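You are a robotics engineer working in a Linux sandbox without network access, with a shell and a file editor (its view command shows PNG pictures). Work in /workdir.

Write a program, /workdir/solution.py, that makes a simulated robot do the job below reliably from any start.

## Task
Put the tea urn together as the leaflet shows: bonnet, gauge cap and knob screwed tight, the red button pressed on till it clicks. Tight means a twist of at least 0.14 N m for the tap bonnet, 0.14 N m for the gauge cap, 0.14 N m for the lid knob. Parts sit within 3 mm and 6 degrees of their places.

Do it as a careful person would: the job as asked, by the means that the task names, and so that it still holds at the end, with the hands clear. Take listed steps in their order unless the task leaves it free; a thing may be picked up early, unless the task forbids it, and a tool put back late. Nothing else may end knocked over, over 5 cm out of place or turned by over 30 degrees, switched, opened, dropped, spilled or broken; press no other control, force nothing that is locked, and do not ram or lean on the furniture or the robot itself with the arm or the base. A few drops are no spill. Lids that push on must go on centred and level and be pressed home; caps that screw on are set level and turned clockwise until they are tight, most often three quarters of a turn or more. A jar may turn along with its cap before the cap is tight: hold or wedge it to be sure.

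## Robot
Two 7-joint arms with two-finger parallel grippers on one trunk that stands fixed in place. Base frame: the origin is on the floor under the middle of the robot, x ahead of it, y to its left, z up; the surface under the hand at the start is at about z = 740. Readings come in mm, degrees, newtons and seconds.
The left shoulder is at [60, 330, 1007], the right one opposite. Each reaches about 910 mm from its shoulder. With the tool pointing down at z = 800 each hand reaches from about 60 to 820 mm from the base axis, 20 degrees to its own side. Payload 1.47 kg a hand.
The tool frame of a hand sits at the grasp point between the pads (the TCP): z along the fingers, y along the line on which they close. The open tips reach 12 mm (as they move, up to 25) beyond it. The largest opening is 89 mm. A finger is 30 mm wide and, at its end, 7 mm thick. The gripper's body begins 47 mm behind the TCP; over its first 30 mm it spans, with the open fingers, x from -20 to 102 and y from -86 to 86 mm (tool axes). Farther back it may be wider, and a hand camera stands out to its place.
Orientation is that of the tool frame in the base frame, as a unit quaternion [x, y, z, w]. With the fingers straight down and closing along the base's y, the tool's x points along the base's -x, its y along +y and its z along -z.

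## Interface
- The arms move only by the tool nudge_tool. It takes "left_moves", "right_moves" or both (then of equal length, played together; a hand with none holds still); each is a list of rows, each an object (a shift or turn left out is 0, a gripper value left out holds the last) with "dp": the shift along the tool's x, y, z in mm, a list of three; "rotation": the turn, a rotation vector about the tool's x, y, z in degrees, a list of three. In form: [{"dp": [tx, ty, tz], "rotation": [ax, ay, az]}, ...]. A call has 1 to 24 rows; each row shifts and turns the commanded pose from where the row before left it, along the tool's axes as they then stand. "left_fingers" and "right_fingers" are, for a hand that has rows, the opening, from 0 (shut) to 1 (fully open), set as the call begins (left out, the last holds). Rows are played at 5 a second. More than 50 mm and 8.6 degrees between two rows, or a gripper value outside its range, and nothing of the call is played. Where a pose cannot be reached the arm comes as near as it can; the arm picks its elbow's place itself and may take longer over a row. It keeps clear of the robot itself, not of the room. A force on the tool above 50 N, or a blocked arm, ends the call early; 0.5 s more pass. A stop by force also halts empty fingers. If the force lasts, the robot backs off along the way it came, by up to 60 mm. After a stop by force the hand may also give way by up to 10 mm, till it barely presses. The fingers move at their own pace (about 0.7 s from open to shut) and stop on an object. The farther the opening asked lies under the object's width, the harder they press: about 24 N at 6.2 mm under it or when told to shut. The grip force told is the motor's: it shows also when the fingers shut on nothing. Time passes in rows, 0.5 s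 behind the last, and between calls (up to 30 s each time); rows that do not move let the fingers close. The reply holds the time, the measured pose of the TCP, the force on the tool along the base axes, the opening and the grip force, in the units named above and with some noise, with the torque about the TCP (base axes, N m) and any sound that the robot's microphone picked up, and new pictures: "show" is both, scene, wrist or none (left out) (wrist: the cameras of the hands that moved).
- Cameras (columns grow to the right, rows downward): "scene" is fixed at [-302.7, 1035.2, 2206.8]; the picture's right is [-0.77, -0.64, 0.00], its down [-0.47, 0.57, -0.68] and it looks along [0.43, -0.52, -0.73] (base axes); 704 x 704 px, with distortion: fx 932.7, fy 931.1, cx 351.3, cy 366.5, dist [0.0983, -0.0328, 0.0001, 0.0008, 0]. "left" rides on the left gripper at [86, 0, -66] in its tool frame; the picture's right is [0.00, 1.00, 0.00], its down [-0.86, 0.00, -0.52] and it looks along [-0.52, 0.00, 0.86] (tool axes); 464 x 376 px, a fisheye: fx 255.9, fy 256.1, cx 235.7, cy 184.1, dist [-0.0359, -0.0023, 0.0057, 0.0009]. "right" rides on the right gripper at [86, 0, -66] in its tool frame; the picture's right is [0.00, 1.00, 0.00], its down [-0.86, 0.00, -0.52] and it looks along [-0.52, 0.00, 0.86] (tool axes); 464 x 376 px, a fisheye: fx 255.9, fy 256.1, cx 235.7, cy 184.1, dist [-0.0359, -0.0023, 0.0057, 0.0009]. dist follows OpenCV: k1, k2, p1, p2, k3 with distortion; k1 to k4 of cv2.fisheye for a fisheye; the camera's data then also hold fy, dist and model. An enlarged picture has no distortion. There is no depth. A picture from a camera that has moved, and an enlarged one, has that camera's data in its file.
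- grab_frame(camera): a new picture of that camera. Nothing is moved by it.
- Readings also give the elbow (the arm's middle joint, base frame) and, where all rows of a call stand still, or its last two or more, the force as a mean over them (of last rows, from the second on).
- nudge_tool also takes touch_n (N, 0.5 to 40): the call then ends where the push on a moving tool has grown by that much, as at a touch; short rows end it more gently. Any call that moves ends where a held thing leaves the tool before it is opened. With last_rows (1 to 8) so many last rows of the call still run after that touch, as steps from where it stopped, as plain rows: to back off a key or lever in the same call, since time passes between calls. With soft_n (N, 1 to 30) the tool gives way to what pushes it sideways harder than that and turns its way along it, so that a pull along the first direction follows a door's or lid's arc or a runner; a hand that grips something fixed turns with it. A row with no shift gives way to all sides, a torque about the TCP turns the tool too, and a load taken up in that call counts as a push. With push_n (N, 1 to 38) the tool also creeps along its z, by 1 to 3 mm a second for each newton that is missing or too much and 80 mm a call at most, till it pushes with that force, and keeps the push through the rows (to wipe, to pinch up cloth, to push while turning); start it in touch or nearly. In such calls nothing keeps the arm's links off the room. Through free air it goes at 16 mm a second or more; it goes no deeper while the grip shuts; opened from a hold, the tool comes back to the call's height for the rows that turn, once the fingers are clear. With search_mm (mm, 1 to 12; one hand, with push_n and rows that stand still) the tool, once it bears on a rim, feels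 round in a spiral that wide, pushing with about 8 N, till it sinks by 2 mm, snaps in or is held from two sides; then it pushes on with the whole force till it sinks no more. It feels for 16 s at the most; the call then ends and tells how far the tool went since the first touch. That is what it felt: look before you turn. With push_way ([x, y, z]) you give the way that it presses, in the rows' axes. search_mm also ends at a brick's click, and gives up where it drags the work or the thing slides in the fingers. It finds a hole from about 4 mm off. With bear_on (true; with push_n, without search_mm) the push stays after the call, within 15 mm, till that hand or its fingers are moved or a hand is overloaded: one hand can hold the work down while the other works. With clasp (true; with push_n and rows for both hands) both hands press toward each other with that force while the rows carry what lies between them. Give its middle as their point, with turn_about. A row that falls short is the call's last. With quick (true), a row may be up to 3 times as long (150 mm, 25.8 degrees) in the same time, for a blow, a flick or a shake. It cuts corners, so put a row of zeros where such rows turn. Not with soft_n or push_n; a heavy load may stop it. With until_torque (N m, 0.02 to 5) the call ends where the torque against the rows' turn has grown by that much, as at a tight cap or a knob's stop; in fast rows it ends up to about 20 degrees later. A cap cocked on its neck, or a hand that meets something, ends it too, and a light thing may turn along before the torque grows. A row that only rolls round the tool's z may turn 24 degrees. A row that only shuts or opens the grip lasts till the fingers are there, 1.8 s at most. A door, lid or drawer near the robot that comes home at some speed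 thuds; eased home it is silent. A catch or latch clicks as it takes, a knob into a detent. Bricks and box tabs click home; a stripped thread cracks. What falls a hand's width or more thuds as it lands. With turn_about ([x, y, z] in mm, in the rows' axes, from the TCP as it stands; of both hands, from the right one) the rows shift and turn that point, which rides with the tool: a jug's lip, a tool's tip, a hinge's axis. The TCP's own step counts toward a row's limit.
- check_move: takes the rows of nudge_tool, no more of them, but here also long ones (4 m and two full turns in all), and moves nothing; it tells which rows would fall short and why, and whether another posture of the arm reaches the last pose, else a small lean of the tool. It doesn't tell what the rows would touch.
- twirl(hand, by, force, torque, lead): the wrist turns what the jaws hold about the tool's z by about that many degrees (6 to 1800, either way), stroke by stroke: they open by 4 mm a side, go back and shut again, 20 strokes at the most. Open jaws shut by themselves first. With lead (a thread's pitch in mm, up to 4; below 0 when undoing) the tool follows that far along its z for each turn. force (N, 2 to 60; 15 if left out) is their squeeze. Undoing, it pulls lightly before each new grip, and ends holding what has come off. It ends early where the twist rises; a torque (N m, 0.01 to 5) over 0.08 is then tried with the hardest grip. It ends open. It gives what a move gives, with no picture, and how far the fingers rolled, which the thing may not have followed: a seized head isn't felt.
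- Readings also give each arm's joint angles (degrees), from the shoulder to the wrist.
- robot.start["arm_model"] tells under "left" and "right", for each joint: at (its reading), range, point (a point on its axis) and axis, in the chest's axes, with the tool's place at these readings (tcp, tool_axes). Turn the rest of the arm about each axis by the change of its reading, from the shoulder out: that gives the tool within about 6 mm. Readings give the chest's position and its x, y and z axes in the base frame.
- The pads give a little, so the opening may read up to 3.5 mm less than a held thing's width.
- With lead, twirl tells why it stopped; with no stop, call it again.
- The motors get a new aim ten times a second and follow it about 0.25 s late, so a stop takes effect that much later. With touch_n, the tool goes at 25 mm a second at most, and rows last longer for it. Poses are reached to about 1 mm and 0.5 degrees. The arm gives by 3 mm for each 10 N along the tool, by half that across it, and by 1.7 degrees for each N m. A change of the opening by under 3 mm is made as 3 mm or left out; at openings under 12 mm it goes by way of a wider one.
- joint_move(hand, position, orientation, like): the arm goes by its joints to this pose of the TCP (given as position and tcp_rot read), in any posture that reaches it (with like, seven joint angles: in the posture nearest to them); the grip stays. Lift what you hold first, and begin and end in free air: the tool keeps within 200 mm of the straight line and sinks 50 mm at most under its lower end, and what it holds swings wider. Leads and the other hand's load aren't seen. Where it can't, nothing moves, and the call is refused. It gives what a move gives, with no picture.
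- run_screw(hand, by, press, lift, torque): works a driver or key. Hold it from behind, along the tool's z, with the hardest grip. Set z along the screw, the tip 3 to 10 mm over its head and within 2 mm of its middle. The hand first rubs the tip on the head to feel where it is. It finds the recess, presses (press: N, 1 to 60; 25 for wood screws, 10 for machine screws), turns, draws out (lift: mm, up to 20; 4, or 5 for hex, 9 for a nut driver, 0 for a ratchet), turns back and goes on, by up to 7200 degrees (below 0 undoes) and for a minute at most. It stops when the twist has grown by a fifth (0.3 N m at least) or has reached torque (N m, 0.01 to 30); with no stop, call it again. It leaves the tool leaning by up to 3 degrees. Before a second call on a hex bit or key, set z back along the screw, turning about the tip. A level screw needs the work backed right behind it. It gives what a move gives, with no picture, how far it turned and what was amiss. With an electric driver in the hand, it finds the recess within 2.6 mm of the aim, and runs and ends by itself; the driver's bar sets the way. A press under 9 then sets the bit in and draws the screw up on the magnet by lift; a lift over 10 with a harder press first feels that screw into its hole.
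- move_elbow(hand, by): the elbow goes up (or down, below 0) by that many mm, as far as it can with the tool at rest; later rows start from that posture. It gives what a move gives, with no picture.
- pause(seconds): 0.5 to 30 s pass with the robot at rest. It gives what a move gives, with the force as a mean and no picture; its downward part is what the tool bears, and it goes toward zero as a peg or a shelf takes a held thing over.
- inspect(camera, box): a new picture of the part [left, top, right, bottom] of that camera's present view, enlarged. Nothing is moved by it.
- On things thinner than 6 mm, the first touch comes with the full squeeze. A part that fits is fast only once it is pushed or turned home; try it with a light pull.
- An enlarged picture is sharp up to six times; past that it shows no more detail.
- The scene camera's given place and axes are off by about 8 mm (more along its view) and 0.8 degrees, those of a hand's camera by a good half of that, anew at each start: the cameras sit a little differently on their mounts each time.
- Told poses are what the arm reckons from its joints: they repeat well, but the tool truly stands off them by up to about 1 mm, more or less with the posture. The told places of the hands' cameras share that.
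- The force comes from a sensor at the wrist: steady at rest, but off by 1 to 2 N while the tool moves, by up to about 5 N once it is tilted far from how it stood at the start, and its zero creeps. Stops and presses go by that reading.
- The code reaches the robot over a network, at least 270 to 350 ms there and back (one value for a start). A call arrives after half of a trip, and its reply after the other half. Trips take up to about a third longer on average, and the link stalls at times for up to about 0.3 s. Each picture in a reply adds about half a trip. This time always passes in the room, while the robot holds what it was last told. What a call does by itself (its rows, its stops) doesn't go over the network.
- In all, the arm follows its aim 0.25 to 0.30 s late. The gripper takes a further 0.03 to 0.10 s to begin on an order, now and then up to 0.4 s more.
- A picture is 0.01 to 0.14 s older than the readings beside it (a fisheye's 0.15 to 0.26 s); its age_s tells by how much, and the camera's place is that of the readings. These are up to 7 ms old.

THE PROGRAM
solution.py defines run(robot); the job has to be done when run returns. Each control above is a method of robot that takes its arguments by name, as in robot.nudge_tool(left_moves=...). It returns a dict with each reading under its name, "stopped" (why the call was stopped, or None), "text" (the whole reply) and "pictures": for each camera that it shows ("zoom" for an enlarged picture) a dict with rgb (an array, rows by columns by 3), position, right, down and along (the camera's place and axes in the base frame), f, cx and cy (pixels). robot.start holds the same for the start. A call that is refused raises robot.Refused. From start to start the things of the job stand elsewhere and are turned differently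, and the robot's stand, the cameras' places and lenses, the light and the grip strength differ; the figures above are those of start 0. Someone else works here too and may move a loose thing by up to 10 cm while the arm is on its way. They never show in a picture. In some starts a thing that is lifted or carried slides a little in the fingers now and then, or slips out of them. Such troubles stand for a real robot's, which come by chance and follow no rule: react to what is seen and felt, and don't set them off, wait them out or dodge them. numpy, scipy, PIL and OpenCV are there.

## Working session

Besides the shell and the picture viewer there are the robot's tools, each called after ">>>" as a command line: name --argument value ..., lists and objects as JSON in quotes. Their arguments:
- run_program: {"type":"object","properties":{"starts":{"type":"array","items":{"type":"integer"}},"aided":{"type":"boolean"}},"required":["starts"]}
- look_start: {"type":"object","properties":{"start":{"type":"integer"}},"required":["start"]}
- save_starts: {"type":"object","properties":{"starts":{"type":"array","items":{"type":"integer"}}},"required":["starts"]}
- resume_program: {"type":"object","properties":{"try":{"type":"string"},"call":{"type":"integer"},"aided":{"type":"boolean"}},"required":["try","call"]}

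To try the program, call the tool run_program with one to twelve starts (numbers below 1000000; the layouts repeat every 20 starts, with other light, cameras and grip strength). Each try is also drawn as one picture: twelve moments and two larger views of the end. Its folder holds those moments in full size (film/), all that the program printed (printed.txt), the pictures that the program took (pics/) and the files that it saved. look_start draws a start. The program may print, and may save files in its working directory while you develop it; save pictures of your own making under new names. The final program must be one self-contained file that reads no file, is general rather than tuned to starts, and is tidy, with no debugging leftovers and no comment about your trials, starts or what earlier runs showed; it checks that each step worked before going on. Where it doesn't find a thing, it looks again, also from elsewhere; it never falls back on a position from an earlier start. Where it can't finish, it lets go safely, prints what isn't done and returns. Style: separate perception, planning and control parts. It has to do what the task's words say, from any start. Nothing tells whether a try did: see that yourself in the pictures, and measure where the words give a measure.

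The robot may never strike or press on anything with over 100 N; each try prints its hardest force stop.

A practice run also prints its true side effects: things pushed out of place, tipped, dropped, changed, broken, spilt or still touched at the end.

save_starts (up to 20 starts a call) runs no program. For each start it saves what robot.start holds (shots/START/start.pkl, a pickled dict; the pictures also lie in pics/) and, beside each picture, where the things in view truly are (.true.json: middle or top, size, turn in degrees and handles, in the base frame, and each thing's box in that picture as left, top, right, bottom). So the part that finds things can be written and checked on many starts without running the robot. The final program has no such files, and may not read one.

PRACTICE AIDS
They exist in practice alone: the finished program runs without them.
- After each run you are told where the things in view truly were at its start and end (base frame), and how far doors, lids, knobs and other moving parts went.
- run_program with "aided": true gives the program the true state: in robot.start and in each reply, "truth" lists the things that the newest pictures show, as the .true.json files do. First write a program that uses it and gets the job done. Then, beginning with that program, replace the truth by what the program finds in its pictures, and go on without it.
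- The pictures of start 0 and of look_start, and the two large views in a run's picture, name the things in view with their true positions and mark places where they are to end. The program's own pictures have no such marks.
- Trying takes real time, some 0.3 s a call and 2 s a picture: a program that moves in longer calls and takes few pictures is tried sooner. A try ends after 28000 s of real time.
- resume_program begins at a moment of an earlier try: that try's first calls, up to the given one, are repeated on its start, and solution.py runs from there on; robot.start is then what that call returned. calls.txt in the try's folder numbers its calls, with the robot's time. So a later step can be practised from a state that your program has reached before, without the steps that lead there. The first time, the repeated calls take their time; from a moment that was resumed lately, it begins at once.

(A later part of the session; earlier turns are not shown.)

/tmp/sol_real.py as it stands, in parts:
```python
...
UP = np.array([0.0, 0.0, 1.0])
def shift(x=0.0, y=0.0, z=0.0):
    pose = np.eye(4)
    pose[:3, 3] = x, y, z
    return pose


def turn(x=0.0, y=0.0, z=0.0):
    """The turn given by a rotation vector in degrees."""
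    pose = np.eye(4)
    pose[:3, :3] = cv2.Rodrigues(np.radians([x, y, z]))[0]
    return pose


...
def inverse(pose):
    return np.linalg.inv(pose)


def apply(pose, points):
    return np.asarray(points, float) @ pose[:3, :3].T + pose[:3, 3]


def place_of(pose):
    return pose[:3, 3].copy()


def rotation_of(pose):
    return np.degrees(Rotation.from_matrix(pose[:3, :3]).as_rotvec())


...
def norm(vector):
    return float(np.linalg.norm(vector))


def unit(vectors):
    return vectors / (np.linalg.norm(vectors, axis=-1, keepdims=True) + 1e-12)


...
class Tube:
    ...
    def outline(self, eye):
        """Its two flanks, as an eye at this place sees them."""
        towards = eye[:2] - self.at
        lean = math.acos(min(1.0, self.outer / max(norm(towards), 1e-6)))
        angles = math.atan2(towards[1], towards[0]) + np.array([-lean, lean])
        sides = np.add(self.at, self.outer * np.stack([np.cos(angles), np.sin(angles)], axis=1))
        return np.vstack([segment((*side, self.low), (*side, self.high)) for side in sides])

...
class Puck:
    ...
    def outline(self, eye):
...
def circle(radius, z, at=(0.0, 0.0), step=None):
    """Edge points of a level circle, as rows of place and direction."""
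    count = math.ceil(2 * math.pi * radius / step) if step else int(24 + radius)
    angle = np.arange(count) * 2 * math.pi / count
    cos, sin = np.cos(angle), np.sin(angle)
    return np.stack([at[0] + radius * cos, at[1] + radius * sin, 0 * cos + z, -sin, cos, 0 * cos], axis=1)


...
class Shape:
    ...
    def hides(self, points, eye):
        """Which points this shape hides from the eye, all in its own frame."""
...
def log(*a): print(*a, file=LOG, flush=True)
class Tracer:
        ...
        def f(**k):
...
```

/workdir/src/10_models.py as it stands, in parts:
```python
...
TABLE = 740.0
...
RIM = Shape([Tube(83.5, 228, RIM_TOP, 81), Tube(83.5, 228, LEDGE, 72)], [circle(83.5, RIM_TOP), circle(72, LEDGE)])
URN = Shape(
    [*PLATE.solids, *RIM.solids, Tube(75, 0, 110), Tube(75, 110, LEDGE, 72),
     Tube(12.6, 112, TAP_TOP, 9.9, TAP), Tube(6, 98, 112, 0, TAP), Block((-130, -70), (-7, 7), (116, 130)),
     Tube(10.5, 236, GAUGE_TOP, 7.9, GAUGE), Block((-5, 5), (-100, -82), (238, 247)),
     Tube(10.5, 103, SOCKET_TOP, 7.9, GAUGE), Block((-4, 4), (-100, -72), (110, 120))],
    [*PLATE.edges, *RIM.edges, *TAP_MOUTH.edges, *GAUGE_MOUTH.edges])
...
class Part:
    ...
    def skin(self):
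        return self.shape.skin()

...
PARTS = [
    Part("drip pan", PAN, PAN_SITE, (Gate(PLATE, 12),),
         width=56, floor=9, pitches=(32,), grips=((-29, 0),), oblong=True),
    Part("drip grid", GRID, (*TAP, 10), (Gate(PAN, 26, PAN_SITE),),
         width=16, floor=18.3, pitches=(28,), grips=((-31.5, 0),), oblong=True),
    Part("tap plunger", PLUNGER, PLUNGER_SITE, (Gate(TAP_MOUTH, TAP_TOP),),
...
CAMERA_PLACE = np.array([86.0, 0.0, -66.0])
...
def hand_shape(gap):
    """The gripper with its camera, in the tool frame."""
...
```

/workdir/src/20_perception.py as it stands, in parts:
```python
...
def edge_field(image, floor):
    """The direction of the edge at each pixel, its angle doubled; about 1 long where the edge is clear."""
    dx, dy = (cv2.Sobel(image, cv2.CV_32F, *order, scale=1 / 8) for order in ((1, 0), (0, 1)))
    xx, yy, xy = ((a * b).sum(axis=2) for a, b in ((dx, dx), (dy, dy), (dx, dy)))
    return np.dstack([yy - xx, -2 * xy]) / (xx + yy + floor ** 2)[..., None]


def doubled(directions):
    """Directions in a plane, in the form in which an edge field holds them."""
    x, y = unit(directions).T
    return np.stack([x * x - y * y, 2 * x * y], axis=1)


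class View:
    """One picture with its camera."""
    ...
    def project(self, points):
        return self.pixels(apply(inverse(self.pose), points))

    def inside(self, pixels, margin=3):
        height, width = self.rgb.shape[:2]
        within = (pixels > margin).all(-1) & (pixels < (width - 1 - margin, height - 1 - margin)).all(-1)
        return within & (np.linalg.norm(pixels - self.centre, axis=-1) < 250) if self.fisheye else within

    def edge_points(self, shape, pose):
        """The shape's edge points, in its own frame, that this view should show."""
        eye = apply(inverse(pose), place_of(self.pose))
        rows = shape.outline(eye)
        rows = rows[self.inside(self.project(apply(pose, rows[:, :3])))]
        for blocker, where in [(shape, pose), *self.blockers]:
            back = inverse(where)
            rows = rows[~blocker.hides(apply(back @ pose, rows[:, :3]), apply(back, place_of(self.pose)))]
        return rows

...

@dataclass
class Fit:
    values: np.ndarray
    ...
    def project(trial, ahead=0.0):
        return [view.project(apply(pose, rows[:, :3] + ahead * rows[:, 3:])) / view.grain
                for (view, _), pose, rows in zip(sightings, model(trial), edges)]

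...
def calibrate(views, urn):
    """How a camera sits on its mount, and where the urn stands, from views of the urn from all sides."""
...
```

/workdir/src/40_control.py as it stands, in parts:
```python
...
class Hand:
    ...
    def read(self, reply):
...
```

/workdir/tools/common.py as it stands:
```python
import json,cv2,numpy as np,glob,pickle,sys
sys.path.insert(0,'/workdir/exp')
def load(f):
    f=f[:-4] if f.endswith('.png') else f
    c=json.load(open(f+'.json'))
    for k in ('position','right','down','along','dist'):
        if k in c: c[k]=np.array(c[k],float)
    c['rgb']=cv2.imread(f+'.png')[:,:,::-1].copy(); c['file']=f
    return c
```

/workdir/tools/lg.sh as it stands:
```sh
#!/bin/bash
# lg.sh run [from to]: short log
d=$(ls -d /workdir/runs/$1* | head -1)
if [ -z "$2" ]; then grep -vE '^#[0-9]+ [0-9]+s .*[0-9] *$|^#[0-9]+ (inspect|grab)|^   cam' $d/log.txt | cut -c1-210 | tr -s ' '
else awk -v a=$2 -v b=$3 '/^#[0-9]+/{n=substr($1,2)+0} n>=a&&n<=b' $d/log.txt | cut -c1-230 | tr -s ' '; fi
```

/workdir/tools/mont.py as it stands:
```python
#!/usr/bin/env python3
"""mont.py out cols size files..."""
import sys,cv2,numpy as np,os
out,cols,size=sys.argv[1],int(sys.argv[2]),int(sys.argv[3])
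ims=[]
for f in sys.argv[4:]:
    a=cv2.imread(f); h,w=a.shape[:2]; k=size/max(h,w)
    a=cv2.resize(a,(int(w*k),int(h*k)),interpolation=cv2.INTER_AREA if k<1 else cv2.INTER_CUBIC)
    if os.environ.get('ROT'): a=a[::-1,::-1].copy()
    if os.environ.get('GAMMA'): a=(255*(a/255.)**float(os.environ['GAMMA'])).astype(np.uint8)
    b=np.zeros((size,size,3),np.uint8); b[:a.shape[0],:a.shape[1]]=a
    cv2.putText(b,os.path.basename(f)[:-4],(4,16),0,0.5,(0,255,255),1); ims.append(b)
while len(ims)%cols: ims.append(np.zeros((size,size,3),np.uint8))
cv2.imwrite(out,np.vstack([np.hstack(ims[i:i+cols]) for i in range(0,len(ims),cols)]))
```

>>> resume_program --try "012_start12" --call 119 --aided true

```text
start 12: the program ran to its end; ended at 559 s after 164 calls; force stops 0; side effects: urn knob is still touched; picture: runs/015_start12/film.png
truly, at the start (base frame, mm): drip pan middle [499.0, 388.0, 750.0], turned 40.0 degrees; drip grid middle [272.0, 305.0, 753.0], turned 175.0 degrees; tap plunger middle [241.0, 170.0, 763.0], turned 6.0 degrees; tap spring middle [288.0, -269.0, 746.0], turned -138.0 degrees; gauge tube middle [585.0, -374.0, 822.0], turned -90.0 degrees; pump stem middle [299.0, 455.0, 801.0], turned -70.0 degrees; leaf basket middle [557.0, 153.0, 762.0], turned -109.0 degrees; white filter disc middle [378.0, 298.0, 756.0], turned -85.0 degrees; water spreader middle [337.0, 137.0, 748.0], turned -92.0 degrees; sealing ring middle [341.0, -548.0, 745.0], turned 1.0 degrees; urn lid middle [437.0, -280.0, 759.0], turned -78.0 degrees; tap bonnet middle [245.0, -218.0, 748.0], turned -70.0 degrees; red tap button middle [440.0, -416.0, 747.0], turned -67.0 degrees; gauge cap middle [652.0, -200.0, 754.0], turned 44.0 degrees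; lid knob middle [611.0, -498.0, 751.0], turned 164.0 degrees; tea urn middle [410.0, -68.0, 868.0], turned -90.0 degrees
truly, at the end (base frame, mm): drip pan middle [317.0, -50.0, 756.0], turned -89.0 degrees; drip grid middle [317.0, -50.0, 763.0], turned 91.0 degrees; tap plunger middle [321.0, -50.0, 885.0], turned -105.0 degrees; tap spring middle [320.0, -49.0, 880.0], turned 2.0 degrees; gauge tube middle [585.0, -374.0, 822.0], turned -90.0 degrees; water spreader middle [461.0, -51.0, 958.0], turned -90.0 degrees; sealing ring middle [459.0, -52.0, 978.0], turned 69.0 degrees; urn lid middle [462.0, -51.0, 1002.0], turned -19.0 degrees; tap bonnet middle [245.0, -218.0, 748.0], turned -70.0 degrees; red tap button middle [440.0, -416.0, 747.0], turned -67.0 degrees; gauge cap middle [652.0, -200.0, 754.0], turned 44.0 degrees; lid knob middle [462.0, -51.0, 1023.0], turned -100.0 degrees; tea urn middle [410.0, -68.0, 868.0], turned -90.0 degrees; red tin lid middle [395.0, 739.0, 746.0], turned -90.0 degrees; tube holder middle [585.0, -374.0, 757.0], turned -90.0 degrees
```

```bash
cd /workdir; sed -i 's/assert np.linalg.norm(r\[.dp.\])<=50 and np.linalg.norm(r\[.rotation.\])<=8.6,r/q=3 if k.get("quick") else 1; assert np.linalg.norm(r["dp"])<=50*q and np.linalg.norm(r["rotation"])<=8.6*q,r/' tools/mock.py; tools/lg.sh 015 | cut -c1-150 | sed 's/STOP in row/ST/; s/(right hand): //; s/(left hand): //'; python3 tools/mont.py view/a.png 6 310 runs/015_start12/fit_*.jpg
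```

```text
=== state 119 pump stem cpu 0
plan pump stem left pitch 0 yaw -160 -> 140 6.454490538577411
 fit 1 at [299.45 454.35 740. ] d [ 0.2 -0.77 0. ] [0. 0. 0.] sup 0.88
 gap 8.8 [0. 0.3 0.3]
 fit 2 at [ 458.32 -48.7 1013.32] d [1.21 0.44 0.62] [ 0.05 -0.54 -0. ] sup 0.93
 fit 3 at [458.69 -50.99 740. ] d [-1.01 -1.14 0. ] [0. 0. 0.] sup 0.99
#135 237s nudge l 3 {'touch_n': 3.0} p [459.7 -50.9 975.2] yaw 140.2 f [0. 0.5 1. ] m [-0.08 0. -0.01] gap 8.8 28.3 ST 3 touch; 
 gate 251.0 (0, 0) True [ 0.72 -1.37 110.53] [0. 0.5 1. ]
TRUTH [ 1.3 -0.16 0. ] [850.0, 972.0] 0
 fit 4 at [458.93 -50.78 848.57] d [-0.78 -0.93 -1.43] [0. 0. 0.] sup 0.89
=== state 138 leaf basket cpu 2
plan leaf basket left pitch 0 yaw 161 -> 140 7.347187855939342
 fit 5 at [556.27 151.99 740. ] d [-0.36 -1.19 0. ] [0. 0. 0.] sup 0.60
 gap 5.2 [0. 0.4 0.3]
 fit 6 at [ 400.24 -40.75 1030.04] d [ 0.19 -0.07 0.11] [-0.21 -0.18 -0.03] sup 0.88
 fit 7 at [459.66 -50.99 850. ] d [-0.04 -1.14 0. ] [0. 0. 0.] sup 1.00
 gate 232.0 (0, 0) False [ 0.07 -1.42 180.07] [-0.2 0.7 -0.6]
TRUTH [ 1.3 -0.16 0. ] [905.0, 950.0] 0
 fit 8 at [459.64 -50.99 905.64] d [-0.07 -1.15 0.64] [0. 0. 0.] sup 0.88
=== state 153 white filter disc cpu 3
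plan white filter disc left pitch 0 yaw 165 -> 140 7.921206508049719
 fit 9 at [377.94 297.1 740. ] d [-0.14 -0.89 0. ] [0. 0. 0.] sup 0.85
 gap 18.0 [0.1 0.2 0.6]
 fit 10 at [ 416.52 -14.84 1030.9 ] d [1.01 0.36 0.8 ] [ 0.21 -0.22 -0. ] sup 0.86
 fit 11 at [459.46 -51.28 850. ] d [-0.25 -1.43 0. ] [0. 0. 0.] sup 1.00
#166 300s nudge l 7 {'touch_n': 3.0} p [460.8 -51.8 950.6] yaw 140.3 f [0.1 0.5 0.8] m [-0.07 0.01 -0.01] gap 18.0 27.9 ST 5 tou
 gate 232.0 (0, 0) True [ 0.33 -1.65 169.29] [0.1 0.5 0.8]
TRUTH [ 1.29 -1.16 0. ] [909.0, 941.0] 0
 fit 12 at [459.54 -51.66 908.22] d [-0.17 -1.82 0.22] [0. 0. 0.] sup 0.90
=== state 169 water spreader cpu 5
plan water spreader left pitch 0 yaw 138 -> 140 4.486803975463591
 fit 13 at [336.68 136.56 740. ] d [-0.31 -0.45 0. ] [ 0. 0. -0.] sup 0.82
 gap 17.6 [0.3 0.1 0.2]
 fit 14 at [ 412.85 -11.95 1030.26] d [0.53 0.59 0.27] [ 0.29 -0. 0. ] sup 0.93
 fit 15 at [459.31 -51.51 850. ] d [-0.4 -1.67 0. ] [0. 0. 0.] sup 0.90
#181 331s nudge l 22 {'touch_n': 3.0} p [459.8 -51.5 980.5] yaw 140.1 f [0.3 0.1 0.4] m [-0.07 0. 0. ] gap 17.6 27.9 ST 22 touch
 gate 232.0 (0, 0) True [ -0.32 -1.98 210.26] [0.3 0.1 0.4]
TRUTH [ 1.29 -1.16 0. ] [950.0, 966.0] 0
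 fit 16 at [459.26 -51.53 950.09] d [-0.45 -1.68 0.09] [0. 0. 0.] sup 0.93
=== state 184 sealing ring cpu 6
plan sealing ring right pitch 0 yaw 151 -> -140 4.175301554279743
 fit 17 at [ 340.52 -546.99 740. ] d [1.02 0.46 0. ] [0. 0. 0.] sup 0.85
 gap 8.4 [-0.3 -0.3 -0.1]
 fit 18 at [ 459.96 -50.2 1035.16] d [-0.37 0.17 0.55] [ 0.09 -0.23 0.25] sup 0.76
 fit 19 at [459.4 -51.01 740. ] d [-0.31 -1.16 0. ] [0. 0. 0.] sup 0.98
 gate 251.0 (0, 0) False [ -0.11 -1.03 247.52] [-0.2 -0.1 -0.3]
TRUTH [-0.7 0.85 0. ] [973.0, 983.0] 0
 fit 20 at [458.76 -50.09 973.38] d [-0.94 -0.24 1.38] [0. 0. 0.] sup 0.69
=== state 201 urn lid cpu 8
plan urn lid right pitch 0 yaw -168 -> -140 4.162139897283044
 fit 21 at [ 436.55 -279.95 740. ] d [-0.43 0.14 0. ] [ 0. 0. -0.] sup 0.71
 gap 20.0 [-0.2 0.1 0.2]
 fit 22 at [ 432.96 -72.9 1030.12] d [0.87 0.26 0.02] [ 0.08 -0.53 0. ] sup 0.86
 fit 23 at [458.83 -51.5 740. ] d [-0.88 -1.65 0. ] [0. 0. 0.] sup 0.85
#213 395s nudge r 18 {'touch_n': 3.0} p [ 460.3 -50. 1026.4] yaw -139.8 f [-0.2 0. -0.1] m [ 0.04 0.02 -0.03] gap 20.0 28.4 ST 17 (right hand
 gate 251.0 (0, 0) True [ -0.32 -1.14 242.81] [-0.2 0. -0.1]
#214 399s nudge r 12 {'touch_n': 8} p [ 460.3 -50. 1026.4] yaw -139.8 f [-0.3 0. 0.3] m [ 0.06 -0.04 0. ] gap 20.0 28.1 ST 12 t
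 pressed 242.808565621085 [-0.3 0. 0.3] False
TRUTH [ 0.3 -0.16 0. ] [983.0, 1022.0] 0
 fit 24 at [459.1 -51.44 982.55] d [-0.61 -1.59 0.55] [0. 0. 0.] sup 0.83
=== state 218 lid knob cpu 10
plan lid knob right pitch 0 yaw 154 -> -140 4.238784356735017
 fit 25 at [ 610.42 -498.42 740. ] d [ 0.57 -0.44 0. ] [0. 0. 0.] sup 0.89
 gap 35.2 [-0.4 -0.1 -0.2]
 fit 26 at [ 459.69 -49.94 1040.62] d [0.29 0.29 0.22] [0.25 0.07 0. ] sup 0.87
 fit 27 at [458.85 -51.27 982. ] d [-0.85 -1.42 0. ] [0. 0. 0.] sup 0.90
#230 428s nudge r 13 {'touch_n': 3.0} p [ 459.4 -50.8 1045.5] yaw -139.9 f [0.1 0.2 0.2] m [0. 0. 0.01] gap 35.2 27.9 ST 13 tou
 gate 281.0 (0, 0) True [ -0.44 -1.44 276.31] [0.1 0.2 0.2]
 window 155 -170
 stroke False -170.0 170.0 z -0.599999999999909 tw 0.010 0.050 [-1.2 0.4 3.5]
 regrip 34.8 sunk 0.60 [-0.2 0. 0.1]
 stroke False -170.0 495.0 z -1.099999999999909 tw 0.010 0.040 [-1. -0.8 5.2]
 regrip 35.2 sunk 1.70 [-0.1 0. 0.3]
 stroke False -170.0 820.0 z -1.0 tw 0.010 0.050 [-1.3 -1.2 4.8]
 regrip 35.6 sunk 2.70 [-0.5 -0.4 0.2]
 stroke False -170.0 1145.0 z -1.199999999999818 tw 0.010 0.030 [-0.6 1.3 2.8]
 regrip 36.0 sunk 3.90 [ 0.1 -0.3 0. ]
 stroke False -170.0 1470.0 z -0.7000000000000455 tw 0.010 0.010 [ 0.2 -0.3 0. ]
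 regrip 36.0 sunk 4.60 [-0.8 0.1 -0.1]
#248 491s nudge r 24 {'until_torque': 0.13, 'quick': False} p [ 459.1 -51.6 1040.4] yaw -14.7 f [-0.3 -0.1 0.3] m [ 0.06 -0.03 -0.08] gap 36.0 28.5 ST
 stroke True 125.0 1500.0 z 0.10000000000013642 tw 0.009 -0.080 [-0.3 -0.1 0.3]
 step 122.0 tw 0.050 [-0.4 0.6 0. ]
 step 119.0 tw 0.120 [-0.2 2.3 -0.3]
 step 116.0 tw 0.120 [-0.3 2.2 0.1]
 step 113.0 tw 0.090 [-0.8 2.7 -0.2]
 step 110.0 tw 0.080 [-0.4 2.7 0.1]
#255 506s nudge r 10 {'until_torque': 0.13, 'quick': False} p [ 460. -51.4 1040.1] yaw 64.8 f [-0.6 0.1 0.4] m [-0.03 0. -0.01] gap 35.6 27.7 STOP in 
 stroke True -155.5 1780.5 z -0.20000000000004547 tw 0.009 -0.010 [-0.6 0.1 0.4]
 step -158.5 tw 0.171 [-1.6 -0.2 3.3]
 step -161.5 tw 0.160 [-1.1 -0.6 3.7]
 step -164.5 tw 0.150 [-1.6 -0.1 3.7]
 step -167.5 tw 0.121 [-0.8 0.6 4. ]
 step -170.5 tw 0.091 [-1.7 -0.3 4.2]
 regrip 35.2 sunk 5.10 [-0.7 0.1 0.2]
#263 520s nudge r 24 {'until_torque': 0.13, 'quick': False} p [ 459.1 -50.8 1040.8] yaw -14.5 f [-1.3 -0.7 0.6] m [ 0.05 -0.05 -0.06] gap 35.2 27.7 ST
 stroke True 126.5 1824.0 z 0.0 tw 0.020 -0.059 [-1.3 -0.7 0.6]
 step 123.5 tw 0.020 [-0.1 -0.1 0.2]
 step 120.5 tw 0.119 [0.1 1.8 3.3]
 step 117.5 tw 0.150 [-0.5 1.6 3.7]
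 step 114.5 tw 0.130 [-0.3 1.4 3.6]
 step 111.5 tw 0.079 [-0.6 1.5 4. ]
#269 529s nudge r 24 {'until_torque': 0.13, 'quick': False} p [ 458.9 -51.1 1040.7] yaw -53.2 f [-1. 0. 1.4] m [ 0.02 0.02 -0.05] gap 34.8 27.9 STOP i
 stroke True 87.5 1863.0 z -0.09999999999990905 tw 0.020 -0.050 [-1. 0. 1.4]
 step 84.5 tw 0.060 [ 0. 0.5 -0.1]
 step 81.5 tw 0.178 [1.2 2.6 2.4]
 step 78.5 tw 0.138 [1.3 2.2 1.9]
 step 75.5 tw 0.157 [2.2 3. 2.3]
 step 72.5 tw 0.051 [-1.5 0.9 5.1]
 stroke False -170.0 2120.5 z -0.20000000000004547 tw 0.020 0.230 [-0.7 -0.2 5. ]
 step -173.0 tw 0.130 [-0.6 0.2 4.4]
 step -176.0 tw 0.150 [-0.2 0. 4.4]
 step -179.0 tw 0.150 [-0.2 0. 4.9]
 step -182.0 tw 0.159 [-1.7 0.3 7.3]
 step -185.0 tw 0.171 [0.2 1.4 6.8]
 regrip 35.6 sunk 4.70 [-0.2 -0.2 -0.1]
Traceback (most recent call last):
 File "solution.py", line 1267, in run
 try: job.fit(part)
 ~~~~~~~^^^^^^
 File "solution.py", line 1173, in fit
 grip.screw()
 ~~~~~~~~~~^^
 File "solution.py", line 1070, in screw
 raise Trouble(f"the {part.name} doesn't get tight")
<run_path>.Trouble: the lid knob doesn't get tight

=== state 283 end cpu 12
```

View /workdir/view/a.png

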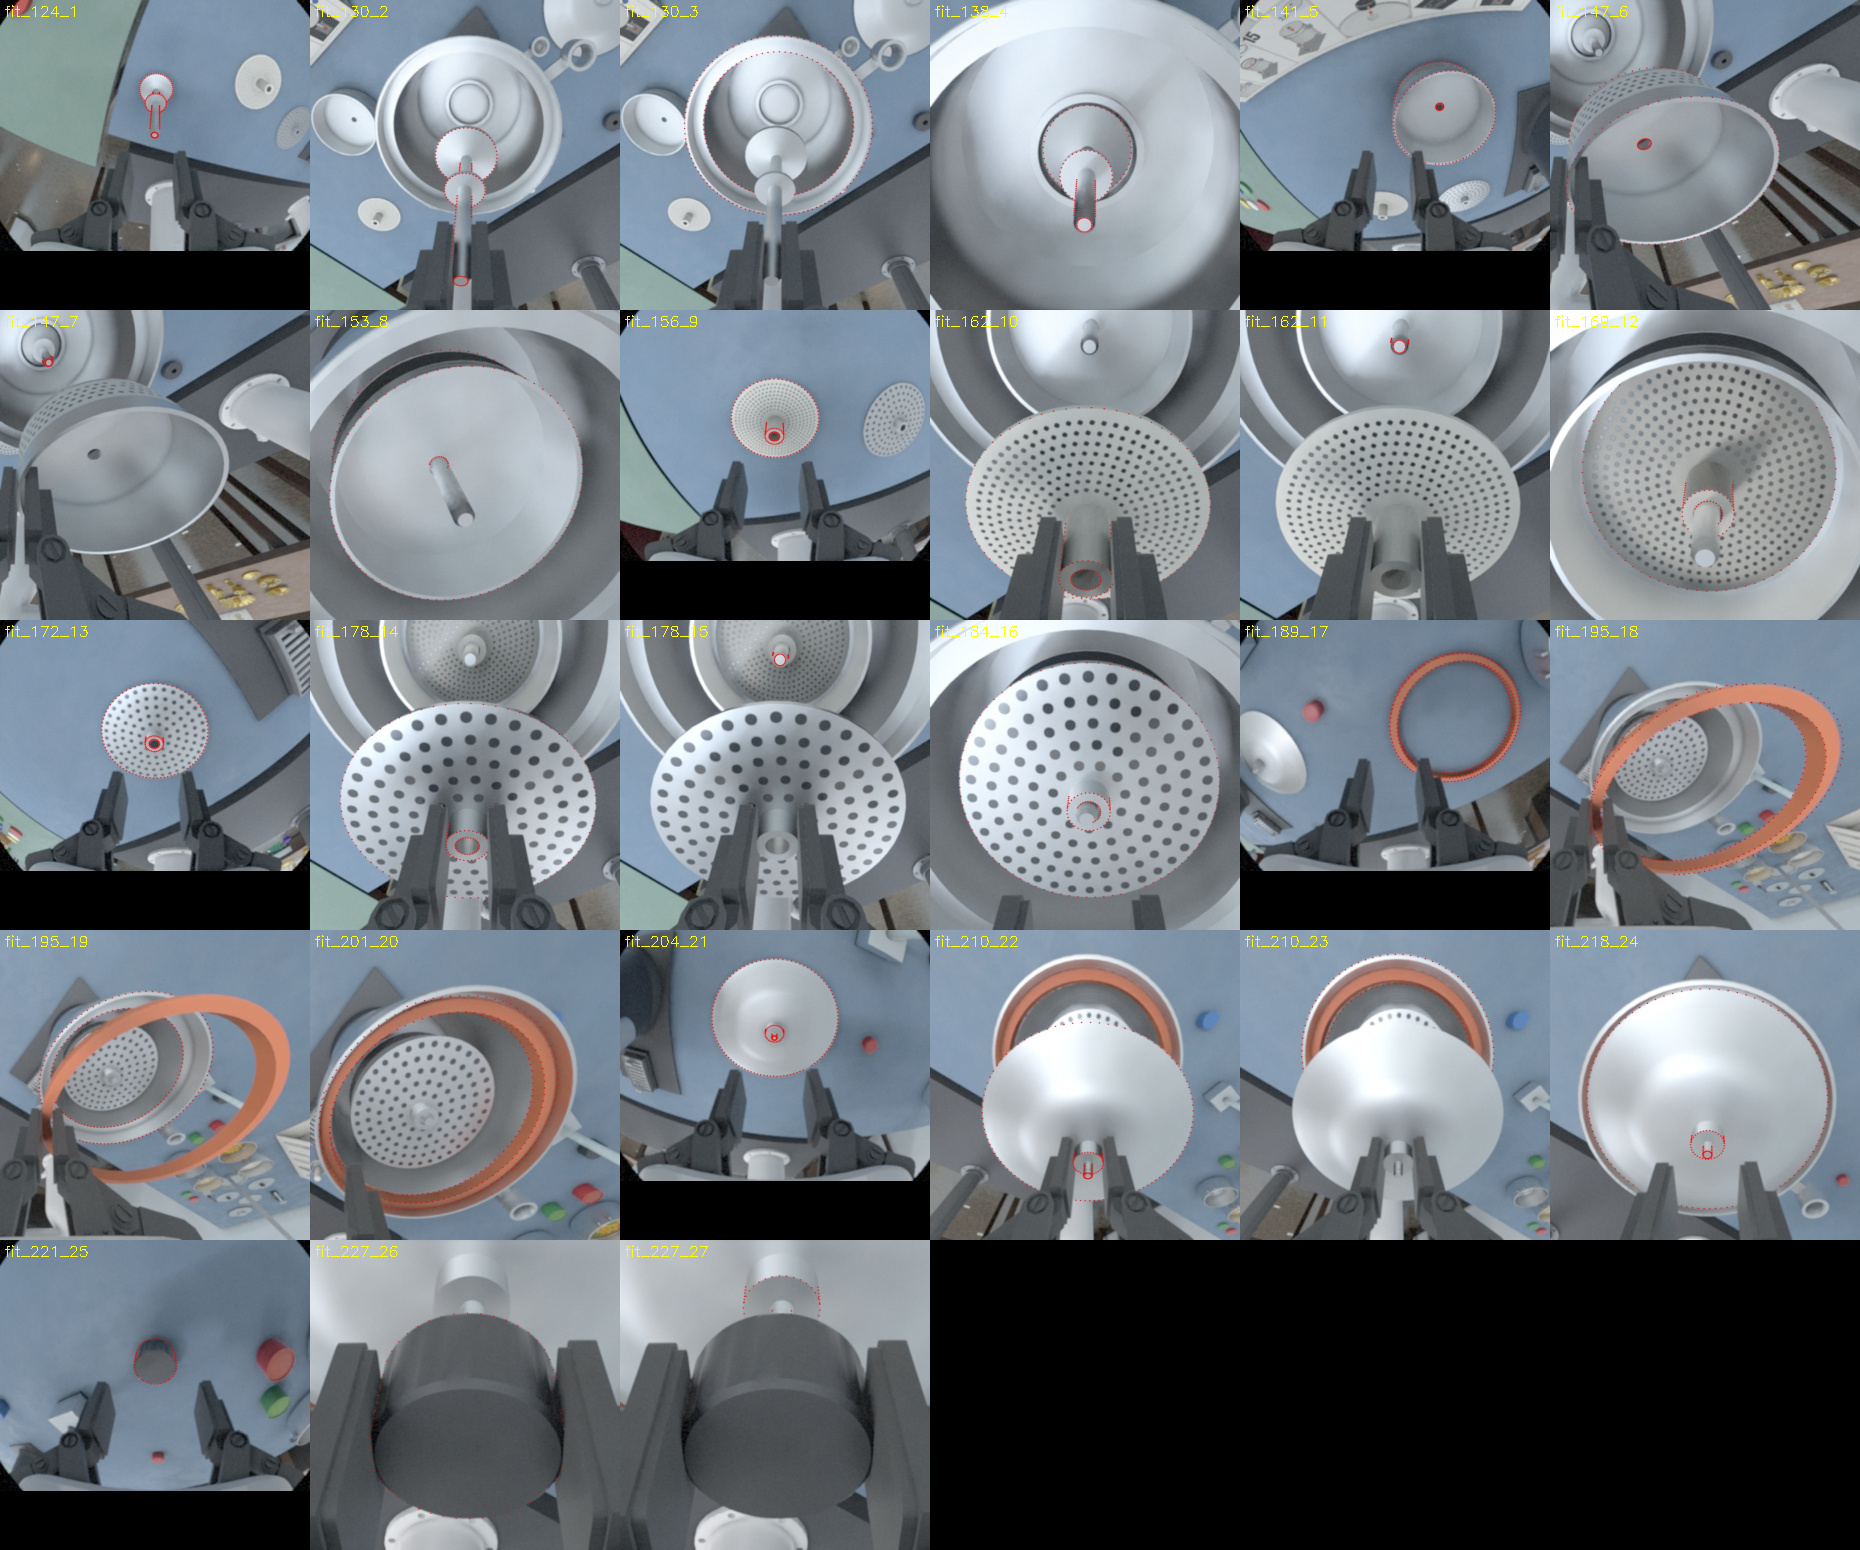

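```bash
cd /workdir
python3 - <<'E'
p=open('src/20_perception.py').read()
p=p.replace('''    def edge_points(self, shape, pose):''','''    def covered(self):
        """The pixels in which the blockers show."""
        mask = np.zeros(self.rgb.shape[:2], np.uint8)
        for shape, pose in self.blockers:
            for solid in shape.solids:
                points = apply(inverse(self.pose) @ pose, solid.skin(15))
                points = points[unit(points)[:, 2] > 0.3]
                if len(points):
                    cv2.fillConvexPoly(mask, cv2.convexHull(self.pixels(points).astype(np.int32)), 1)
        return cv2.dilate(mask, np.ones((5, 5), np.uint8))

    def edge_points(self, shape, pose):''')
p=p.replace('''@dataclass
class Fit:''','''class Chart:
    """The edges of several views, laid onto level planes over a patch of the table."""

    def __init__(self, views, low, high, step):
        self.views, self.step = views, step
        self.x, self.y = (np.arange(low[i], high[i], step) for i in range(2))
        self.clear = [(1.0 - view.covered()).astype(np.float32) for view in views]
        self.planes = {}

    def plane(self, height):
        if height not in self.planes:
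            grid = np.dstack([*np.meshgrid(self.x, self.y), np.full((len(self.y), len(self.x)), TABLE + height)])
            total, count = 0.0, 0.3
            for view, clear in zip(self.views, self.clear):
                pixels = view.project(grid).astype(np.float32)
                image, seen = (cv2.remap(layer, pixels, None, cv2.INTER_LINEAR) for layer in (view.image, clear))
                seen *= view.inside(pixels) * np.minimum(1, (450 / np.linalg.norm(grid - place_of(view.pose), axis=2)) ** 3)
                total, count = total + seen[..., None] * edge_field(image, 4 * view.noise), count + seen[..., None]
            self.planes[height] = (total / count).astype(np.float32)
        return self.planes[height]

    def score(self, shape, pose):
        """For each spot of the patch, how well the shape's level edges would fit if it stood there."""
        rows = shape.outline(500 * UP)
        rows = rows[(abs(rows[:, 5]) < 0.1) & ~shape.hides(rows[:, :3], 500 * UP)]
        places, ways = apply(pose, rows[:, :3]), doubled(apply(pose[:3] * (1, 1, 1, 0), rows[:, 3:])[:, :2])
        heights, cells = np.round(places[:, 2] - TABLE), np.round(places[:, :2] / self.step).astype(int)
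        half, total = abs(cells).max(), 0.0
        for height in np.unique(heights):
            kernel = np.zeros((2 * half + 1, 2 * half + 1, 2), np.float32)
            np.add.at(kernel, tuple((cells[heights == height] + half).T[::-1]), ways[heights == height])
            total += sum(cv2.filter2D(self.plane(height)[..., i], -1, kernel[..., i], borderType=cv2.BORDER_CONSTANT)
                         for i in range(2))
        return total / len(rows)

    def find(self, shape, count, yaws=(0,), stands=0.0):
        """The poses on the table at which the shape fits best."""
        scores = np.stack([self.score(shape, shift(z=TABLE + stands) @ turn(z=yaw)) for yaw in yaws])
        best = scores.max(axis=0)
        peaks = np.argwhere(best >= cv2.dilate(best, np.ones((15, 15), np.uint8)))
        peaks = peaks[np.argsort(-best[tuple(peaks.T)])[:count]]
        return [(best[row, column], shift(self.x[column], self.y[row], TABLE + stands) @ turn(z=yaws[scores[:, row, column].argmax()]))
                for row, column in peaks]


@dataclass
class Fit:''')
open('src/20_perception.py','w').write(p)
E
cat > tools/surv.py <<'E'
exec(open('/workdir/tools/off.py').read())
CAMR=np.array([[0,1,0],[-.857,0,-.515],[-.515,0,.857]]).T; CAMR=Rotation.from_matrix(CAMR).as_matrix()
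def truth(s):
    T={}
    for c in ('scene','left','right'):
        for t in json.load(open(f'/workdir/shots/{s%20}/pics/000_{c}.true.json'))['things']: T[t['name']]=t
    return T
def loadview(f,gap=88.8):
    c=load(f); C=shift(*c['position']); C[:3,:3]=Rotation.from_matrix(np.stack([c[k] for k in ('right','down','along')],1)).as_matrix()
    M=shift(*CAMERA_PLACE); M[:3,:3]=CAMR; tool=C@inverse(M)
    v=View(c,tool,np.eye(4),[(hand_shape(gap),tool)]); v.file=f; return v
def runviews(d):
    return {s:[loadview(f[:-5]) for f in sorted(glob.glob(f'{d}/pics/*_{s}.json'))[1:9]] for s in ('left','right')}
E
cat > /tmp/t3.py <<'E'
exec(open('/workdir/tools/surv.py').read())
for s in (12,0):
    T=truth(s); V=runviews(f'/workdir/runs/008_start{s}'); U=shift(*(np.array(T['tea urn']['centre'][:2])+[50,18]),740)
    for side,vs in V.items():
        t=time.time(); r=Chart(vs[:4],(250,-350),(850,350),4).find(RIM,3); print(side,'urn',[(round(float(a),2),place_of(p)[:2]-place_of(U)[:2]) for a,p in r],time.time()-t)
        print([ (round(float(a),2),place_of(p)[:2]-place_of(U)[:2]) for v in vs[4:] for a,p in Chart([v],place_of(U)-130,place_of(U)+130,2).find(RIM,1)])
        m,u,sup=calibrate(vs[4:],U); print(place_of(m),rotation_of(m),place_of(u)-place_of(U),sup)
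        for v in vs: v.pose=v.told@m; v.blockers.append((URN,u))
    t=time.time(); C=Chart(V['left']+V['right'],(120,-720),(920,680),1.5)
    for p in PARTS:
        r=C.find(p.shape,5,range(0,180,6) if p.oblong else (0,),p.stands); c=np.array(T[p.name]['centre'][:2]) if p.name in T else np.zeros(2)
        print('%-18s'%p.name,' '.join('%.2f%s'%(a,'*%.0f'%norm(place_of(q)[:2]-c) if norm(place_of(q)[:2]-c)<10 else '(%.0f,%.0f)'%tuple(place_of(q)[:2])) for a,q in r),'%.0fs'%(time.time()-t),flush=True)
E
python3 /tmp/t3.py
```

```text
left urn [(0.42, array([ 10., -16.])), (0.26, array([146.,  68.])), (0.23, array([-134.,  220.]))] 0.07138490676879883
[(0.57, array([ 6., -4.])), (0.6, array([ 4., -4.])), (0.6, array([4., 2.])), (0.6, array([-2.,  2.]))]
[ 3.   -2.94  3.08] [0.09 0.14 0.03] [ 0.08 -0.81  0.  ] 0.7717801332473755
right urn [(0.6, array([-10.,   0.])), (0.21, array([222., 180.])), (0.2, array([ 138., -152.]))] 0.05605936050415039
[(0.61, array([-10.,  -2.])), (0.64, array([-8., -4.])), (0.64, array([-4.,  8.])), (0.64, array([8., 2.]))]
[2.57 4.76 7.71] [-0.4   0.12  0.53] [-0.29  0.22  0.  ] 0.7517324686050415
drip pan           0.70*4 0.56(272,300) 0.40(588,-380) 0.36(692,396) 0.31(682,189) 3s
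drip grid          0.47*1 0.36(498,384) 0.24(676,117) 0.24(684,258) 0.23(552,-609) 9s
tap plunger        0.61*1 0.38(440,-417) 0.25(375,298) 0.24(758,416) 0.24(333,122) 12s
tap spring         0.63(440,-416) 0.56(243,170) 0.47(244,-220) 0.45(338,136) 0.45*4 12s
tap bonnet         0.75*1 0.46(440,-412) 0.40(338,136) 0.31(614,-502) 0.27(648,-200) 14s
red tap button     0.70*1 0.54(240,170) 0.47(376,294) 0.44(312,459) 0.44(240,-222) 14s
gauge tube         0.45(238,171) 0.44(352,-594) 0.43(345,-638) 0.39(142,162) 0.38(514,-678) 16s
gauge cap          0.64*1 0.52(246,-216) 0.47(483,-614) 0.47(608,-495) 0.47(556,-612) 16s
pump stem          0.64*1 0.27(246,-214) 0.23(558,-621) 0.21(484,-622) 0.20(686,63) 21s
leaf basket        0.80*0 0.29(328,114) 0.29(338,-501) 0.28(382,-710) 0.23(338,-534) 23s
white filter disc  0.66*1 0.34(555,158) 0.31(586,-376) 0.29(555,136) 0.28(338,126) 26s
water spreader     0.70*1 0.36(555,146) 0.32(375,291) 0.28(244,-219) 0.27(440,-414) 26s
sealing ring       0.78*1 0.49(435,-274) 0.29(578,156) 0.21(255,438) 0.19(264,336) 30s
urn lid            0.60*1 0.50(342,-549) 0.22(582,153) 0.20(326,114) 0.18(351,114) 33s
lid knob           0.68(246,-216) 0.58(558,-618) 0.58(484,-618) 0.57*0 0.42(438,-408) 33s
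left urn [(0.43, array([-2.,  4.])), (0.19, array([-190.,  188.])), (0.16, array([  62., -128.]))] 0.051094770431518555
[(0.35, array([-2., -4.])), (0.37, array([-4.,  0.])), (0.41, array([  8., -12.])), (0.42, array([12.,  8.]))]
[ 3.93  2.31 -6.47] [-0.72 -0.08  0.3 ] [ 1.76 -0.55  0.  ] 0.824493408203125
right urn [(0.46, array([6., 0.])), (0.18, array([  86., -280.])), (0.18, array([-186.,  -16.]))] 0.05233573913574219
[(0.62, array([ 4., -2.])), (0.65, array([ 6., -2.])), (0.68, array([ 2., -4.])), (0.63, array([-4.,  0.]))]
[ 2.55 -1.83 -3.9 ] [ 0.53 -0.52 -0.22] [ 1.35 -0.5   0.  ] 0.8198152184486389
drip pan           0.67*4 0.48(344,345) 0.39(798,192) 0.34(795,264) 0.34(700,-330) 3s
drip grid          0.50*2 0.33(687,402) 0.27(798,260) 0.26(796,194) 0.26(796,338) 9s
tap plunger        0.56*1 0.39(712,114) 0.30(348,222) 0.27(489,242) 0.24(573,-246) 12s
tap spring         0.64(712,114) 0.53(486,243) 0.49(302,-6) 0.43*4 0.41(350,382) 12s
tap bonnet         0.66*1 0.40(486,242) 0.36(710,116) 0.33(606,-198) 0.28(801,408) 13s
red tap button     0.74*2 0.43(480,464) 0.39(348,225) 0.39(573,-244) 0.39(298,-3) 13s
gauge tube         0.55(639,0) 0.47(850,321) 0.40(464,-706) 0.39(736,243) 0.37(818,306) 15s
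gauge cap          0.48(602,-192) 0.44(792,468) 0.44(792,400) 0.42(580,-514) 0.41(792,196) 15s
pump stem          0.64*3 0.24(604,-198) 0.22(802,204) 0.21(658,-520) 0.21(584,-522) 20s
leaf basket        0.82*2 0.51(642,-644) 0.48(486,-615) 0.31(478,220) 0.26(630,-620) 22s
white filter disc  0.75*3 0.27(696,-332) 0.25(648,272) 0.24(484,231) 0.23(648,254) 25s
water spreader     0.69*3 0.35(348,220) 0.31(645,261) 0.30(345,237) 0.23(711,114) 25s
sealing ring       0.81*2 0.42(414,-189) 0.23(654,273) 0.22(494,-624) 0.21(648,-646) 28s
urn lid            0.61*2 0.51(424,-423) 0.18(465,250) 0.18(498,-633) 0.16(472,222) 31s
lid knob           0.66*2 0.52(585,-519) 0.52(658,-519) 0.50(304,-6) 0.44(506,-606) 31s
```

```bash
cd /workdir; cat > /tmp/t4.py <<'E'
exec(open('/workdir/tools/surv.py').read())
ims=[]
for s in (12,0):
    T=truth(s); V=runviews(f'/workdir/runs/008_start{s}'); U=shift(*(np.array(T['tea urn']['centre'][:2])+[50,18]),740)
    for side,vs in V.items():
        m,u,sup=calibrate(vs[4:],U)
        for v in vs: v.pose=v.told@m; v.blockers.append((URN,u))
    views=V['left']+V['right']
    C=Chart(views,(120,-720),(920,680),1.5)
    grid=np.dstack([*np.meshgrid(C.x,C.y),np.full((len(C.y),len(C.x)),755.)]); tot=0;cnt=1e-3
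    for v,cl in zip(views,C.clear):
        px=v.project(grid).astype(np.float32); w=cv2.remap(cl,px,None,1)*v.inside(px)*np.minimum(1,(450/np.linalg.norm(grid-place_of(v.pose),axis=2))**3)
        tot=tot+w[...,None]*cv2.remap(v.image,px,None,1); cnt=cnt+w[...,None]
    im=(tot/cnt).astype(np.uint8)[...,::-1]; ims.append(np.ascontiguousarray(im.transpose(1,0,2)[::-1,::-1]))
    ims.append(np.repeat(np.clip(cnt*50,0,255).astype(np.uint8),3,2).transpose(1,0,2)[::-1,::-1])
    for p in (TAP_BONNET,TAP_BUTTON,GAUGE_CAP,LID_KNOB,TAP_PLUNGER,TAP_SPRING,DRIP_PAN):
        c=np.array(T[p.name]['centre']); out=[]
        for v in views:
            u=v.project(c[None]); 
            if not v.inside(u,12)[0] or v.covered()[int(u[0,1]),int(u[0,0])]: continue
            ring=v.project(apply(shift(*c[:2],740),circle(p.radius+22,0)[:,:3])); ring=ring[v.inside(ring)].astype(int)
            tab=np.median(v.rgb[ring[:,1],ring[:,0]],0); col=cv2.blur(v.rgb,(3,3))[int(u[0,1]),int(u[0,0])]
            l=np.log((col+4.)/(tab+4)); out.append('(%.2f %.2f %.2f)'%(l[1],l[0]-l[1],l[2]-l[1]))
        print(s,p.name,tab,' '.join(out))
cv2.imwrite('/workdir/view/a.png',np.vstack([np.hstack(ims[:2]),np.hstack(ims[2:])]))
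E
python3 /tmp/t4.py
```

```text
12 tap bonnet [ 60.  80. 102.] (-0.81 0.20 -0.17) (-1.06 0.08 -0.06) (-0.76 0.18 -0.14) (-1.30 0.07 -0.08) (-1.03 0.17 -0.11)
12 red tap button [42. 58. 76.] (-0.60 1.40 -0.26) (-0.62 1.38 -0.26) (-0.99 1.43 -0.17) (-0.51 1.27 -0.24) (-0.62 1.43 -0.23) (-0.67 1.45 -0.24) (-0.76 1.46 -0.23) (-0.64 1.27 -0.21) (-0.73 1.34 -0.19)
12 gauge cap [ 57.  77. 101.] (-0.20 -0.31 0.33) (-0.10 -0.30 0.36) (-0.46 -0.35 0.36) (-0.04 -0.17 0.30) (-0.03 -0.21 0.32) (-0.37 -0.37 0.39)
12 lid knob [50. 68. 88.] (-0.90 0.17 -0.10) (-0.74 0.20 -0.15) (-0.65 0.18 -0.17) (-0.60 0.17 -0.18) (-0.53 0.19 -0.15) (-0.59 0.23 -0.13) (-0.76 0.17 -0.15) (-0.89 0.18 -0.14) (-0.56 0.10 -0.15)
12 tap plunger [ 68.5  86.5 111. ] (0.27 0.24 -0.23) (0.64 0.27 -0.29) (-0.05 0.20 -0.22) (-0.10 0.21 -0.19) (0.08 0.13 -0.08) (-0.02 0.21 -0.20) (-0.10 0.19 -0.19) (0.03 0.13 -0.18)
12 tap spring [ 58.  79. 103.] (-0.03 0.14 -0.11) (-0.37 0.12 -0.12) (-0.29 0.18 -0.13) (-0.34 0.11 -0.13) (-0.44 0.17 -0.07) (-0.28 0.11 -0.09) (-0.15 0.18 -0.14) (0.23 0.23 -0.18)
12 drip pan [ 68.  90. 116.] (0.01 0.24 -0.20) (0.03 0.20 -0.18) (0.04 0.20 -0.18) (-0.01 0.22 -0.19) (-0.01 0.23 -0.19) (0.00 0.22 -0.19) (-0.10 0.24 -0.18) (-0.05 0.22 -0.20) (-0.07 0.22 -0.21) (-0.05 0.23 -0.19) (-0.01 0.22 -0.20) (-0.01 0.22 -0.19)
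0 tap bonnet [48.5 64.5 72.5] (-0.71 0.21 -0.14) (-0.98 0.24 -0.15) (-0.49 0.18 -0.18) (-0.58 0.15 -0.15) (-0.76 0.17 0.03)
0 red tap button [48. 70. 95.] (-1.44 1.69 -0.14) (-0.61 1.43 -0.24) (-0.55 1.37 -0.23) (-0.63 1.36 -0.22) (-0.48 1.25 -0.22) (-0.44 1.23 -0.22) (-0.24 1.08 -0.19)
0 gauge cap [43. 63. 88.] (-0.55 -0.46 0.41) (-0.33 -0.50 0.39) (-0.49 -0.53 0.38) (-0.56 -0.42 0.40) (-0.10 -0.28 0.33) (-0.26 -0.39 0.37) (-0.41 -0.44 0.37) (-0.35 -0.26 0.22) (-0.49 -0.53 0.40)
0 lid knob [36.5 55.  74. ] (-0.84 0.15 -0.11) (-0.57 0.12 -0.20) (-0.58 0.21 -0.11) (-0.56 0.21 -0.16) (-0.47 0.20 -0.16) (-0.23 0.19 -0.19) (-0.34 0.16 -0.17) (-0.53 0.19 -0.17) (-0.53 0.17 -0.18) (-0.54 0.14 -0.17) (-0.55 0.22 -0.14)
0 tap plunger [ 59.  84. 114.] (0.31 0.27 -0.28) (0.37 0.23 -0.27) (0.07 0.18 -0.21) (0.23 0.26 -0.23) (0.09 0.22 -0.19) (-0.05 0.21 -0.17) (-0.12 0.12 -0.14) (0.02 0.17 -0.19) (0.06 0.17 -0.15) (-0.02 0.16 -0.16) (-0.06 0.12 -0.15)
0 tap spring [38. 57. 78.] (0.13 0.17 -0.15) (0.05 0.17 -0.14) (0.34 0.22 -0.19) (0.01 0.13 -0.16) (0.19 0.16 -0.16) (-0.61 0.03 -0.08) (-0.08 0.14 -0.11) (0.43 0.20 -0.16) (0.10 0.17 -0.17) (0.24 0.22 -0.16) (0.36 0.22 -0.18)
0 drip pan [ 56.   80.5 107. ] (0.02 0.20 -0.18) (0.07 0.22 -0.18) (0.00 0.23 -0.19) (0.02 0.18 -0.16) (-0.01 0.19 -0.17) (-0.02 0.22 -0.19) (-0.04 0.22 -0.17) (-0.03 0.18 -0.16) (0.03 0.23 -0.15) (-0.01 0.21 -0.16) (-0.08 0.23 -0.15)
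```

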